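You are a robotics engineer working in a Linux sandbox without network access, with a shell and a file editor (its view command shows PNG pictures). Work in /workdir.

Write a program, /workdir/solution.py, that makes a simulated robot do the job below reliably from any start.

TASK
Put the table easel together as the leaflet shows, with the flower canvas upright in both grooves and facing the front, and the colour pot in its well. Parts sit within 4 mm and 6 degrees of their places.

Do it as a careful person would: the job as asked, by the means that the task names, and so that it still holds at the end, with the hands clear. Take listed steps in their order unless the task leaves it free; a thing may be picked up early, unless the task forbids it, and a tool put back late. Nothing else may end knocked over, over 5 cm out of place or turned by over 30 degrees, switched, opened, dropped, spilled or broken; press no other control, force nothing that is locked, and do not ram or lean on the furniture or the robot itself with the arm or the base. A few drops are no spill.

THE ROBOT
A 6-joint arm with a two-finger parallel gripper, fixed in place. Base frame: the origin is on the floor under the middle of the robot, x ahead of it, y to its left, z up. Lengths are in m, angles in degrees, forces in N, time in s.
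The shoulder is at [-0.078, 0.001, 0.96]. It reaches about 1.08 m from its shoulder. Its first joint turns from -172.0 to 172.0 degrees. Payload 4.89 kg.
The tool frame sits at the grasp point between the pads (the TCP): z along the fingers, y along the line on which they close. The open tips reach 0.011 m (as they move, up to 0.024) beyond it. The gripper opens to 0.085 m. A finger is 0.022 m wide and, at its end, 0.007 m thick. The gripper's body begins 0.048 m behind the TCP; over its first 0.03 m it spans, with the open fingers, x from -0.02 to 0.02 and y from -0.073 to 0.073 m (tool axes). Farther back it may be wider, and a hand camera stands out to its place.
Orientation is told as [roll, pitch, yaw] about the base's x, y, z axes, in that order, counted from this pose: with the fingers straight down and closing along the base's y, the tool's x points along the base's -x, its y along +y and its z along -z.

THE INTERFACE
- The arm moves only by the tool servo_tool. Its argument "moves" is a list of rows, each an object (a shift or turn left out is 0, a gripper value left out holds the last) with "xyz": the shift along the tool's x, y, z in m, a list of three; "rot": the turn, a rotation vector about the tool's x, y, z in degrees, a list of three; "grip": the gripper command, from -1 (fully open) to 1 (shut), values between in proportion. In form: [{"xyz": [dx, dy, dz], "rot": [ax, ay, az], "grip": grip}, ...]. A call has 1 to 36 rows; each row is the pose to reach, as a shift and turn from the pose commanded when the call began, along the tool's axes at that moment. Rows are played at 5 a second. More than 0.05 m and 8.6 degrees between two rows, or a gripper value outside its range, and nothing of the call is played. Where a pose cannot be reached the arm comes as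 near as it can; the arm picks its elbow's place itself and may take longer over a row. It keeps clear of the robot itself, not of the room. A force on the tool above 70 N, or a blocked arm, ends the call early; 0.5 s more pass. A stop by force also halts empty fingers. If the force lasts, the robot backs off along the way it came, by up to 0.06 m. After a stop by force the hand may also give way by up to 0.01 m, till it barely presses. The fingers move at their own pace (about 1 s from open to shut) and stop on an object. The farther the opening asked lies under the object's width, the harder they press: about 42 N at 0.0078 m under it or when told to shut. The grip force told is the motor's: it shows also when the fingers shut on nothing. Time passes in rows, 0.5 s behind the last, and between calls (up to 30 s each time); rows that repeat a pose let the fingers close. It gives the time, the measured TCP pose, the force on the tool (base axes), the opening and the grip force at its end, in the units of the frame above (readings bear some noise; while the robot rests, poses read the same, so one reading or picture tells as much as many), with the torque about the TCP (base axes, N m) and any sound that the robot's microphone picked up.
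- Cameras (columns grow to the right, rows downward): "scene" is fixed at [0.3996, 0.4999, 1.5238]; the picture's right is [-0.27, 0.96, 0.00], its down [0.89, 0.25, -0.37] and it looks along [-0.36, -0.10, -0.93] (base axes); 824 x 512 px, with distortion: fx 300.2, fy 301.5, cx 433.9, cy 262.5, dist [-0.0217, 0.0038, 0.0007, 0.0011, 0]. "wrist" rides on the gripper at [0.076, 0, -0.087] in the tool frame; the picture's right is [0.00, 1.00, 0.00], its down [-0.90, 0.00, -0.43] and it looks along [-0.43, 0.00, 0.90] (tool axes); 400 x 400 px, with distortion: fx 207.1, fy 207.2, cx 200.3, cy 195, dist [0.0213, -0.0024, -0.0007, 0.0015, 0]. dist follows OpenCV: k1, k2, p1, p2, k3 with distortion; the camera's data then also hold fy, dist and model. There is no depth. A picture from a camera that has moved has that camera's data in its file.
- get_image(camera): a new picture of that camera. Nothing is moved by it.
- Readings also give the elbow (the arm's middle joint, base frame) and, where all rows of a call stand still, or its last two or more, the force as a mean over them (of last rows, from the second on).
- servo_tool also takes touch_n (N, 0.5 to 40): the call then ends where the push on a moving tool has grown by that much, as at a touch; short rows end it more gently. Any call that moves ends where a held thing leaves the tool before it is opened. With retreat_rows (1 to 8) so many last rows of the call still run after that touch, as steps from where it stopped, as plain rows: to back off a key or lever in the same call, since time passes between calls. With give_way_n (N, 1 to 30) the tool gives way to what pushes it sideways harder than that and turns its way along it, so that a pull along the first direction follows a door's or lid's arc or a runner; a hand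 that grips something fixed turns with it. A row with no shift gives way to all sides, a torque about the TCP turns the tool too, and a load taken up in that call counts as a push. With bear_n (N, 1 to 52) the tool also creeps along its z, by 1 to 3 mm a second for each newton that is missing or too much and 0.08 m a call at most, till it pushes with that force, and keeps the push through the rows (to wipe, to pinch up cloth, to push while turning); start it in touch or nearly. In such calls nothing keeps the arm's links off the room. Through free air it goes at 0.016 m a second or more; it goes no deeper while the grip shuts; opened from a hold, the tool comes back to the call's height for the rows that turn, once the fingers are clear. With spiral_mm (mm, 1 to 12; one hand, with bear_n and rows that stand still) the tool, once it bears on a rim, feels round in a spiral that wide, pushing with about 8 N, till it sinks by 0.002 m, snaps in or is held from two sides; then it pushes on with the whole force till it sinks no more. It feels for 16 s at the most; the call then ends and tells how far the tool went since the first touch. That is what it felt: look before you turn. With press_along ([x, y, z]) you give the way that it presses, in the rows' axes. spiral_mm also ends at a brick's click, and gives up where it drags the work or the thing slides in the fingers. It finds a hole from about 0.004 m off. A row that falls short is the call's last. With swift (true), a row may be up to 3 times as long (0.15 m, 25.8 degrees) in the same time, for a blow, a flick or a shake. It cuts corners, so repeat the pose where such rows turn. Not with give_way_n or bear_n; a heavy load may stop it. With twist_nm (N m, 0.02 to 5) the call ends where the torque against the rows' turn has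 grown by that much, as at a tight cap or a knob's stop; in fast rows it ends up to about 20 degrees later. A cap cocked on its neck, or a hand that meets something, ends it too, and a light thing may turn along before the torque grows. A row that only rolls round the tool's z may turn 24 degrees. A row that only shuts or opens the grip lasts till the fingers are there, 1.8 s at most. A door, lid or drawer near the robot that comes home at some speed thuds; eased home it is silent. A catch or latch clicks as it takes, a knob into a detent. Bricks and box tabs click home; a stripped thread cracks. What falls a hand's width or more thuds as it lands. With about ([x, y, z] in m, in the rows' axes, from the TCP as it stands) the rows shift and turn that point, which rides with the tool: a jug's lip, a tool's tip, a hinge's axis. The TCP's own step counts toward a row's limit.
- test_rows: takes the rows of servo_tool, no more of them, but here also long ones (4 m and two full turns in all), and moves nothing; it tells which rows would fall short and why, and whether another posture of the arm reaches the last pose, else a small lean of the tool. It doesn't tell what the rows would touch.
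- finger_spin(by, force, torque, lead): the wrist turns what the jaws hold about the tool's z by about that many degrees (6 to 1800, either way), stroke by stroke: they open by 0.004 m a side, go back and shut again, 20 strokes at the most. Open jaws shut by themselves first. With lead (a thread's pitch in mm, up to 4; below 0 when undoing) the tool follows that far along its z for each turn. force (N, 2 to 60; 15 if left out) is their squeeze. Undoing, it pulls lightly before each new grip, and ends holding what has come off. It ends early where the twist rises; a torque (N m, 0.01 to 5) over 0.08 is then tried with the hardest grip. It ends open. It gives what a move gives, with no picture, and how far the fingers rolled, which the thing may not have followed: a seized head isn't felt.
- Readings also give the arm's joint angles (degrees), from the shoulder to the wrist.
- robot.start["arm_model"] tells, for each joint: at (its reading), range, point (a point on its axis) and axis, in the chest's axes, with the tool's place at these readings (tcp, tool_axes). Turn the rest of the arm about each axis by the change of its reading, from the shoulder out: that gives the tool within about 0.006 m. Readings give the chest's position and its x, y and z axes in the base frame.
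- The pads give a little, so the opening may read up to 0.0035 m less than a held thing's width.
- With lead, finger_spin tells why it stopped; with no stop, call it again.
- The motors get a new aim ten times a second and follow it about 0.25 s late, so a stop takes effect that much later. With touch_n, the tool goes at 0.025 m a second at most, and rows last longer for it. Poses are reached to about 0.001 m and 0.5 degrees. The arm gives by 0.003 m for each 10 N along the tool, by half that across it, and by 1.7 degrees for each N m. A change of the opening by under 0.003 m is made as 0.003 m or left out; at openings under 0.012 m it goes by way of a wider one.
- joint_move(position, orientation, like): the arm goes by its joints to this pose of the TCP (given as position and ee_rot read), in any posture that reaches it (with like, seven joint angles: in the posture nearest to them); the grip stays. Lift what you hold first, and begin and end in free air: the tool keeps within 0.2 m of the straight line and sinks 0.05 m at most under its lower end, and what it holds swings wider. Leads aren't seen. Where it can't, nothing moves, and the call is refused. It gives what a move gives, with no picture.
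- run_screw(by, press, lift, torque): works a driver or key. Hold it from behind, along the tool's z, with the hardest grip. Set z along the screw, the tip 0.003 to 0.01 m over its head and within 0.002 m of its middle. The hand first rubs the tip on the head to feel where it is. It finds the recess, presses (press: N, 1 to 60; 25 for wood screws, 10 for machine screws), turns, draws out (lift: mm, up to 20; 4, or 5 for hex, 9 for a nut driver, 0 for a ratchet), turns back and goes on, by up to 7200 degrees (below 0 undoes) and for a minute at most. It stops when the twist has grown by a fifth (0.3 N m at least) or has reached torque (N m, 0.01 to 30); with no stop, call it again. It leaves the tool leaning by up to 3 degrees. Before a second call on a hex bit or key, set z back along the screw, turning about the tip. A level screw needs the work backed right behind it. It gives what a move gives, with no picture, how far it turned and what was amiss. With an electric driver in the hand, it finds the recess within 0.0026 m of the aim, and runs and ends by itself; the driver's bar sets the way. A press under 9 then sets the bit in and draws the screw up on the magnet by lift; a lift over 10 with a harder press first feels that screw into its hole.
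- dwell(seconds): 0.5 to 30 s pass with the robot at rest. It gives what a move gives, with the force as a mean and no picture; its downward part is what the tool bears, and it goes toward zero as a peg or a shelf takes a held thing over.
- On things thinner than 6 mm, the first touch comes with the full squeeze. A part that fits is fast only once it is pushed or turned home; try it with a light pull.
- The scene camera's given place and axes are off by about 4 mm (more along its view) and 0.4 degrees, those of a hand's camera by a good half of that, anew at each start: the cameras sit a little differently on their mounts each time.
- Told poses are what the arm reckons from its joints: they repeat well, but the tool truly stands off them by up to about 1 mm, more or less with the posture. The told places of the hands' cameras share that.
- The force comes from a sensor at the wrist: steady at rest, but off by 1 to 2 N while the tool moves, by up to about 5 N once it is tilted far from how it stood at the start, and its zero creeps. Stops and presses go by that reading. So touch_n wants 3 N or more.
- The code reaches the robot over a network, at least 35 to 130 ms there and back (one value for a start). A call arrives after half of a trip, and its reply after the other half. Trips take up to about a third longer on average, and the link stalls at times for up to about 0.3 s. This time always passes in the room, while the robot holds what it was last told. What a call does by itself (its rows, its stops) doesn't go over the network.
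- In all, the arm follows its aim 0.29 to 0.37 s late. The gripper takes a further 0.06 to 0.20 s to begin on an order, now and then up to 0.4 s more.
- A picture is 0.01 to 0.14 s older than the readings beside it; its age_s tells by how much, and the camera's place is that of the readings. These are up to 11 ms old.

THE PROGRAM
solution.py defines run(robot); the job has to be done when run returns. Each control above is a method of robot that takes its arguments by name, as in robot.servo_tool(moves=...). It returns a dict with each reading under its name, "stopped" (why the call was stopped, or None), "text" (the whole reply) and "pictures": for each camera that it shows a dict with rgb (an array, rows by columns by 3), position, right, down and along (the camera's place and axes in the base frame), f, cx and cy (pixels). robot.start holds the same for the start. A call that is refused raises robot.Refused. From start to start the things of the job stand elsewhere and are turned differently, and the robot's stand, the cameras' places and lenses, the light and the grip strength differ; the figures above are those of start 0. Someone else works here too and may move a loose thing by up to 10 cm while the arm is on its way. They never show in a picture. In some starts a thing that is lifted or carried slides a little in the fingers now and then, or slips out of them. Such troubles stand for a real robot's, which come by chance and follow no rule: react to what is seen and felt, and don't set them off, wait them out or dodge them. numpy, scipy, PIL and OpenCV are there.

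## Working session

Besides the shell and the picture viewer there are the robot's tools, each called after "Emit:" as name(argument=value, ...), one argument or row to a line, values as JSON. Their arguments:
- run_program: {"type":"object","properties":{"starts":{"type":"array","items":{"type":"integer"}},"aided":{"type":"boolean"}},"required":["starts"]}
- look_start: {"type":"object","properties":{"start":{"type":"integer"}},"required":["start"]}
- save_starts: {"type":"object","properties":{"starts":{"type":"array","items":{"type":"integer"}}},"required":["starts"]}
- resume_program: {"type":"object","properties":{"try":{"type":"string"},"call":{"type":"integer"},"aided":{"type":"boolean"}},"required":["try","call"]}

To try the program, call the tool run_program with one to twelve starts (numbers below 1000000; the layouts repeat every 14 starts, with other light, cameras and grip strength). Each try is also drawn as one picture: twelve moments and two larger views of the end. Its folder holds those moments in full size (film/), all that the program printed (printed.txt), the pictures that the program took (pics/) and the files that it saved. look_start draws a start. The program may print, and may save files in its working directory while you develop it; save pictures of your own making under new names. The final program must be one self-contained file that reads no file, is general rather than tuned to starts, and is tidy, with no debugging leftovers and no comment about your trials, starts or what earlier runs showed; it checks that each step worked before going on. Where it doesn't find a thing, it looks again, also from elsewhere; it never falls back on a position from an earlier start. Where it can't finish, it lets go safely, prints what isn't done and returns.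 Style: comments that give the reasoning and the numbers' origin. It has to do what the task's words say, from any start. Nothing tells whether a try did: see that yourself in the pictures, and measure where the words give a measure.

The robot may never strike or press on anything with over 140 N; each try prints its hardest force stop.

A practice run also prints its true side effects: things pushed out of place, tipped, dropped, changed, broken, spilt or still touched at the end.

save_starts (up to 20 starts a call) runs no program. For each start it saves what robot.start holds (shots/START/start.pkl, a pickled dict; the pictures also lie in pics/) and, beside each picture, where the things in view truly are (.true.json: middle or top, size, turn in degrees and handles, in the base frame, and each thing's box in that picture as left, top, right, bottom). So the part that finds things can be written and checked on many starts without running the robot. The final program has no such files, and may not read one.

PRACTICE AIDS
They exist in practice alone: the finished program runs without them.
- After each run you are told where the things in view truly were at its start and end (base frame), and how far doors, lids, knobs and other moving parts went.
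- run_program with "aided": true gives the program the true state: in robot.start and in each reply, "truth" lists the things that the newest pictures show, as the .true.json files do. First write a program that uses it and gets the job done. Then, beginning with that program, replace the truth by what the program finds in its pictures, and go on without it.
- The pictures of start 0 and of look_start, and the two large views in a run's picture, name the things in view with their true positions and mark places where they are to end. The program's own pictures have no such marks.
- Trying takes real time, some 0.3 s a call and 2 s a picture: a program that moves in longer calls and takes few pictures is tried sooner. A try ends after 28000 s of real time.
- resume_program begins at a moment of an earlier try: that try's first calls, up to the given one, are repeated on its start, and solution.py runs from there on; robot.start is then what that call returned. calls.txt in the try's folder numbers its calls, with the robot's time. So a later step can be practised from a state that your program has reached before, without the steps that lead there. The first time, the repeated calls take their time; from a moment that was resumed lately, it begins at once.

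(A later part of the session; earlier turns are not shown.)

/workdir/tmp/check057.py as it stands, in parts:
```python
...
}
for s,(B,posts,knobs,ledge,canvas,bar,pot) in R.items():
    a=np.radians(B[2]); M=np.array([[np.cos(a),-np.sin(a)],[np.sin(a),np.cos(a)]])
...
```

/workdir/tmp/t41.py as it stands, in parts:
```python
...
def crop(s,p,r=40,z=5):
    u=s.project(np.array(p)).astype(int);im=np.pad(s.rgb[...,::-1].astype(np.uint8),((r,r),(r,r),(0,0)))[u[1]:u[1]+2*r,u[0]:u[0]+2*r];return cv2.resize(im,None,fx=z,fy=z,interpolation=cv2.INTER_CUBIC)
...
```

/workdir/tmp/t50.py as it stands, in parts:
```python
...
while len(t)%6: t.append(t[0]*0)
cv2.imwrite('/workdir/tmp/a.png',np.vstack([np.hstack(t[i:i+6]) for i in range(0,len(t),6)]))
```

```bash
cd /workdir && python3 - <<'EOF'
src=open('tmp/check057.py').read()
head,tail=src.split('R={')[0],src[src.index('for s,(B'):]
R='''R={
260:((.545,.487,0),[(.617,.547,.84),(.473,.547,.84)],[(.617,.547,.925),(.473,.547,.925)],(.546,.522,.795,0),(.545,.546,.844,0),(.546,.547,.893,0),(.546,.505,.81)),
261:((.595,.537,0),[(.667,.597,.84),(.523,.597,.84)],[(.667,.596,.925),(.522,.597,.925)],(.595,.572,.795,0),(.595,.596,.844,0),(.595,.597,.893,0),(.595,.555,.81)),
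262:((.545,.587,0),[(.617,.647,.84),(.473,.647,.84)],[(.473,.647,.925),(.617,.647,.925)],(.545,.623,.795,0),(.544,.646,.844,0),(.545,.646,.893,0),(.544,.606,.81)),
263:((.545,.537,0),[(.617,.597,.84),(.473,.597,.84)],[(.473,.597,.925),(.617,.597,.925)],(.545,.574,.795,0),(.544,.598,.844,0),(.545,.598,.893,0),(.545,.557,.81)),
264:((.495,.537,0),[(.567,.597,.84),(.423,.597,.84)],[(.568,.596,.925),(.423,.597,.925)],(.495,.572,.795,0),(.494,.596,.844,0),(.496,.596,.893,0),(.495,.556,.81)),
265:((.553,.419,-45),[(.544,.512,.84),(.645,.409,.84)],[(.645,.409,.925),(.544,.511,.925)],(.577,.444,.795,-45),(.594,.461,.844,-45),(.595,.46,.893,-45),(.566,.433,.81)),
266:((.545,.587,0),[(.473,.647,.84),(.617,.647,.84)],[(.618,.646,.925),(.473,.647,.925)],(.545,.622,.795,0),(.544,.646,.844,-1),(.546,.646,.893,180),(.544,.605,.81)),
267:((.495,.437,0),[(.567,.497,.84),(.423,.497,.84)],[(.567,.496,.925),(.423,.497,.925)],(.495,.472,.795,0),(.495,.497,.844,0),(.496,.497,.893,0),(.495,.456,.81)),
268:((.445,.587,0),[(.517,.647,.84),(.374,.647,.84)],[(.517,.646,.925),(.373,.646,.925)],(.445,.622,.795,0),(.445,.646,.844,0),(.445,.646,.893,180),(.445,.606,.81)),
269:((.445,.637,0),[(.517,.697,.84),(.373,.697,.84)],[(.518,.697,.925),(.373,.697,.925)],(.445,.672,.795,0),(.447,.696,.844,0),(.446,.696,.893,180),(.446,.656,.81)),
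270:((.545,.537,0),[(.473,.597,.84),(.617,.597,.84)],[(.617,.597,.925),(.473,.597,.925)],(.545,.573,.795,0),(.545,.597,.844,-1),(.545,.597,.893,0),(.545,.556,.81)),
271:((.445,.487,0),[(.517,.547,.84),(.373,.547,.84)],[(.517,.547,.925),(.373,.546,.925)],(.445,.523,.795,0),(.445,.547,.844,0),(.446,.547,.893,0),(.446,.506,.81)),
}
'''
exec(head+R+tail)
from PIL import Image
ims=[Image.open(f'/workdir/runs/058_start{s}/film.png').crop((760,600,1160,1000)).resize((360,360)) for s in range(260,272)]
W=Image.new('RGB',(1440,1080))
for i,im in enumerate(ims): W.paste(im,((i%4)*360,(i//4)*360))
W.save('/workdir/tmp/a.png')
import cv2,glob,os,numpy as np
for s in (263,269,260):
    fs=sorted(glob.glob(f'runs/058_start{s}/pics/*_wrist.png'))
    t=[]
    for f in fs:
        im=cv2.resize(cv2.imread(f),(130,130),interpolation=cv2.INTER_AREA); cv2.putText(im,os.path.basename(f)[:3],(2,12),0,.45,(0,255,255),1); t.append(im)
    while len(t)%14: t.append(t[0]*0)
    cv2.imwrite(f'tmp/s{s}.png',np.vstack([np.hstack(t[i:i+14]) for i in range(0,len(t),14)]))
EOF
```

```text
260 max mm 2.2 yaw 0 0 0
261 max mm 2.0 yaw 0 0 0
262 max mm 1.4 yaw 0 0 0
263 max mm 1.4 yaw 0 0 0
264 max mm 1.4 yaw 0 0 0
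265 max mm 2.0 yaw 0 0 0
266 max mm 2.2 yaw 0 -1 180
267 max mm 1.0 yaw 0 0 0
268 max mm 1.0 yaw 0 0 180
269 max mm 2.2 yaw 0 0 180
270 max mm 1.0 yaw 0 -1 0
271 max mm 1.4 yaw 0 0 0
```

View /workdir/tmp/a.png

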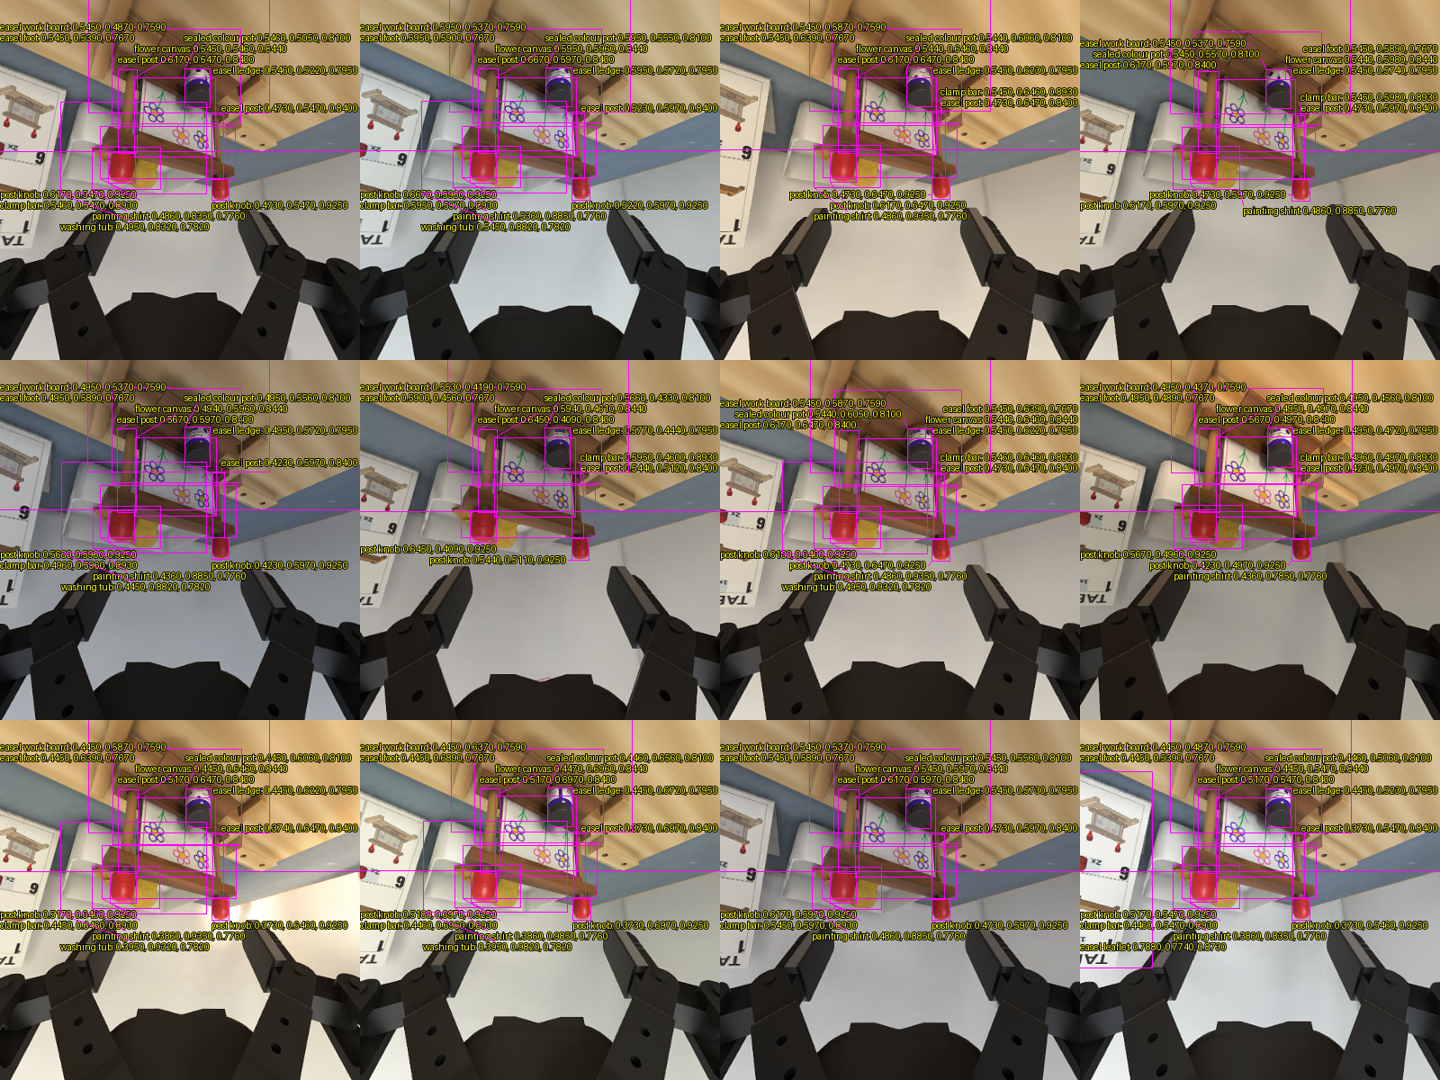

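View /workdir/tmp/s263.png

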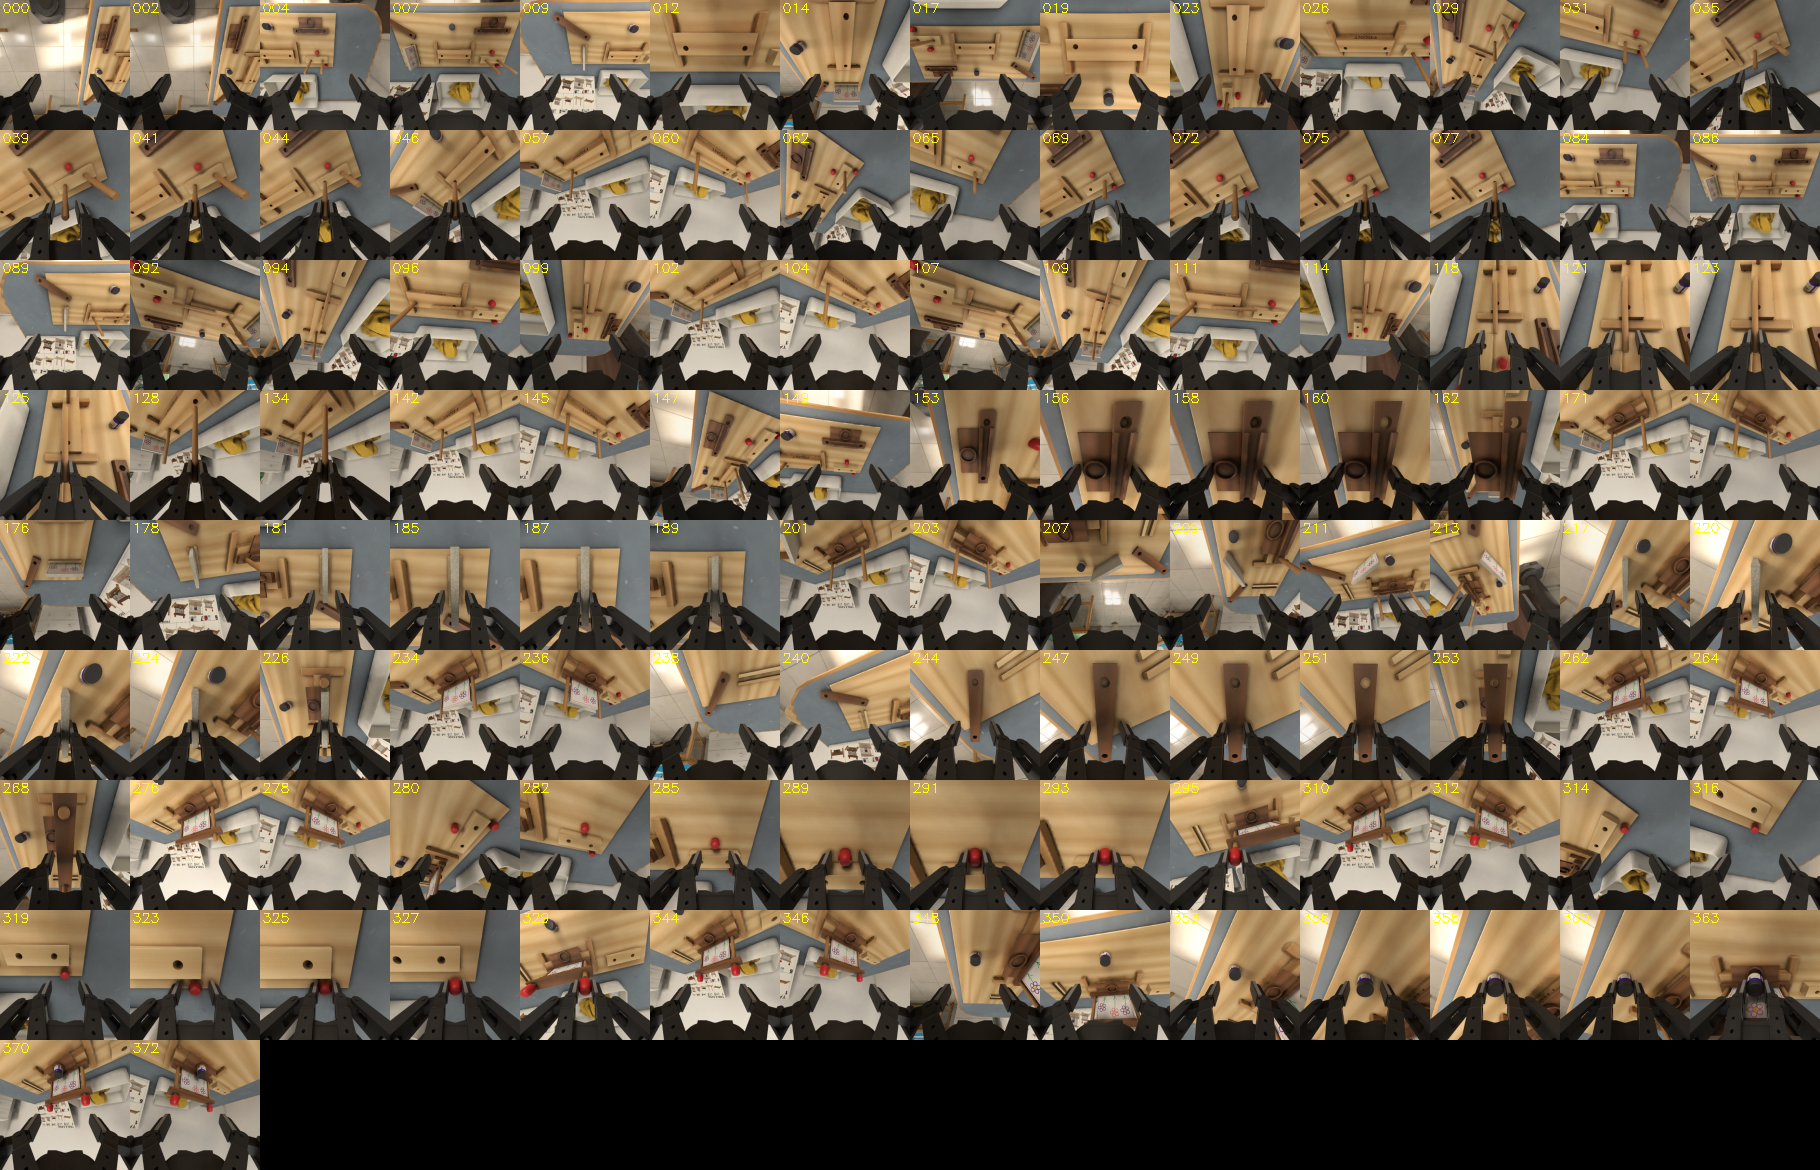

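View /workdir/tmp/s269.png

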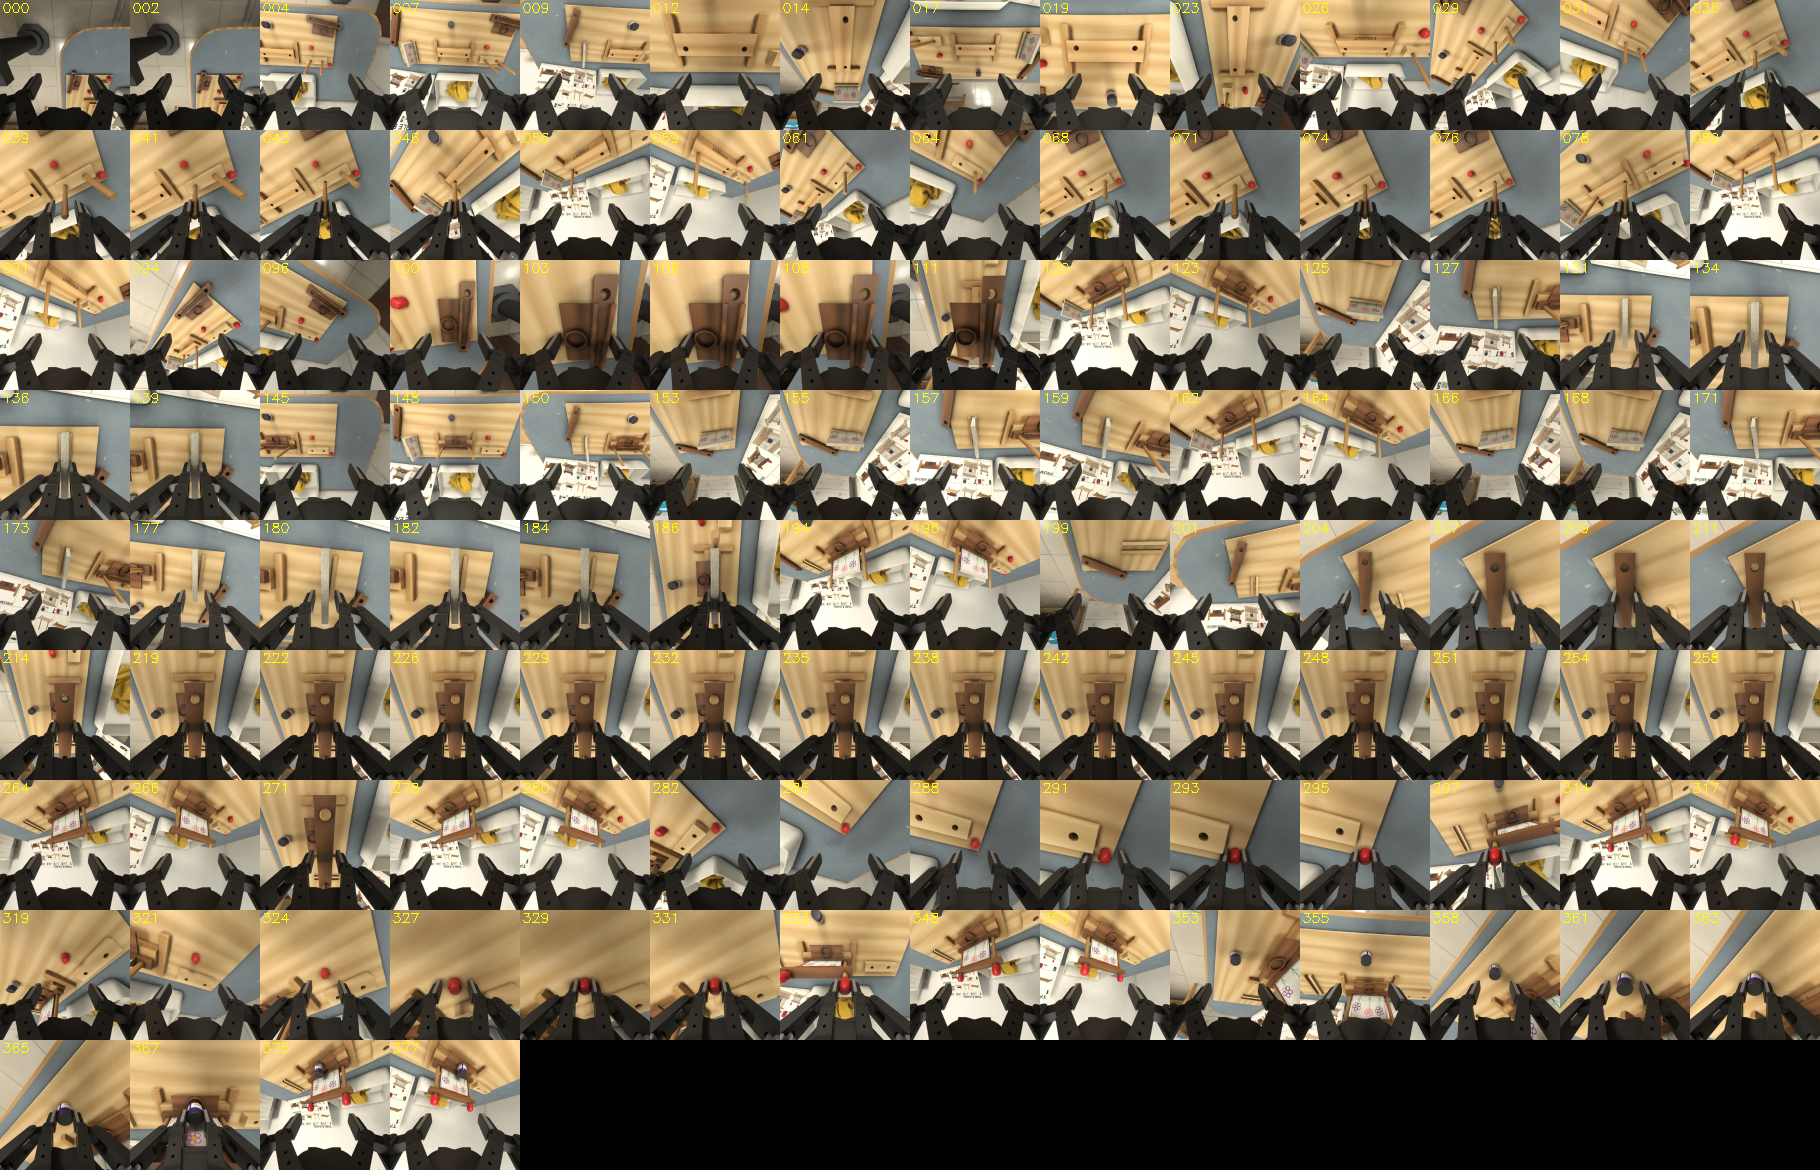

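```bash
cd /workdir && cmp solution.py runs/058_start271/solution.py && cmp solution.py runs/057_start188/solution.py && echo same-as-tested; grep -n -i -E "trial|earlier run|start [0-9]|truth|aided|debug|pickle|imwrite|imread|open\(|TODO" solution.py; grep -n "^import\|^from\|print(" solution.py; sed -n 1,30p solution.py
```

```text
same-as-tested
536:def best_trial(merit, doubt):
540:        trials = np.vstack([best, best + random.normal(size=(count, 6)) * doubt * narrowing])
541:        best = trials[np.argmax(merit(trials))]
555:    def merit(trials):
556:        support = sum(sight.support(sight.jacobian(pivot) @ trials.T) for sight in sights)
557:        return support - 0.01 * (((step + trials) / doubt) ** 2).sum(1)
559:    # Random trials first, as near edges would trap a plain descent.
563:        step += best_trial(merit, doubt * scale)
1223:            trials = merit(moved, turned)
1224:            better = trials > merits
1225:            middles[better], turns[better], merits[better] = moved[better], turned[better], trials[better]
1844:        slide = best_trial(likeness_after, doubt)
2100:            todo = [(self.correct, part) if part.seated else (self.mount, part) for part in room.parts
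2102:            if not todo or tried[todo[0]] == MOUNTINGS:
2104:            tried[todo[0]] += 1
2105:            yield todo[0]
11:import collections
12:import contextlib
13:import dataclasses
14:import functools
15:import itertools
17:import cv2
18:import numpy as np
19:from scipy import ndimage
20:from scipy.spatial.transform import Rotation
436:            inside = footprint(apply(turn(Z, -yaw), stamp))
1147:            def footprint(points):
2112:            print(f"Trouble: {trouble}.")
2148:            print(f"Giving up: {trouble}.")
2150:        print(f"Not done: {'; '.join(undone)}." if undone else "The easel is together.")
"""Puts the table easel together in the leaflet's order: posts, ledge, canvas, clamp bar, knobs, colour pot.

Every part has a solid model. Colour tells roughly where a part is; fitting the model's edges to
pictures from the hand camera tells its pose to about half a millimetre. The same models keep the
hand clear of things. Each part is measured just before it is taken, watched while it is carried,
lowered into its seat by feel, and measured again on the easel before the next one is fetched.
A part that has been moved or has fallen is searched for and taken anew.

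Lengths are in m unless a place says mm, angles in degrees, forces in N.
"""
import collections
import contextlib
import dataclasses
import functools
import itertools

import cv2
import numpy as np
from scipy import ndimage
from scipy.spatial.transform import Rotation

MM = 0.001
X, Y, Z = np.eye(3)


class Trouble(Exception):
    """A step did not work out; the caller may look again and retry."""


# ----------------------------------------------------------------------------
```

View /workdir/tmp/s260.png

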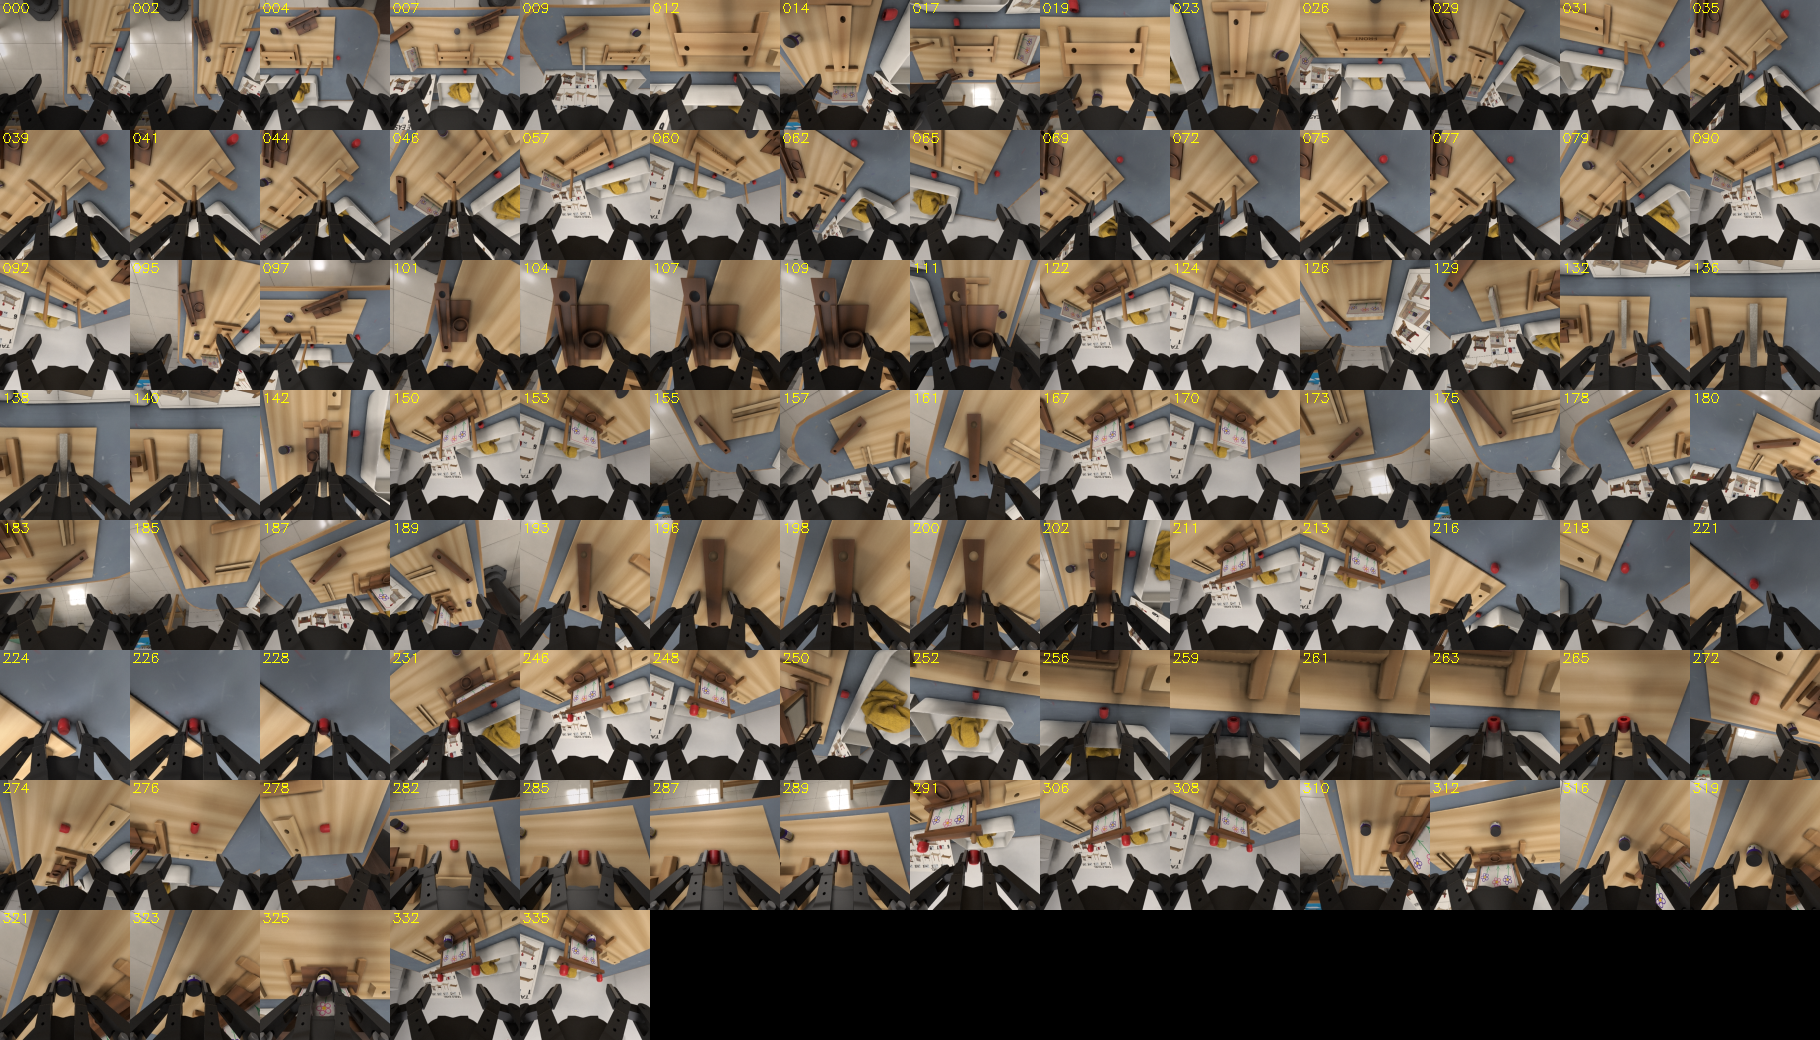

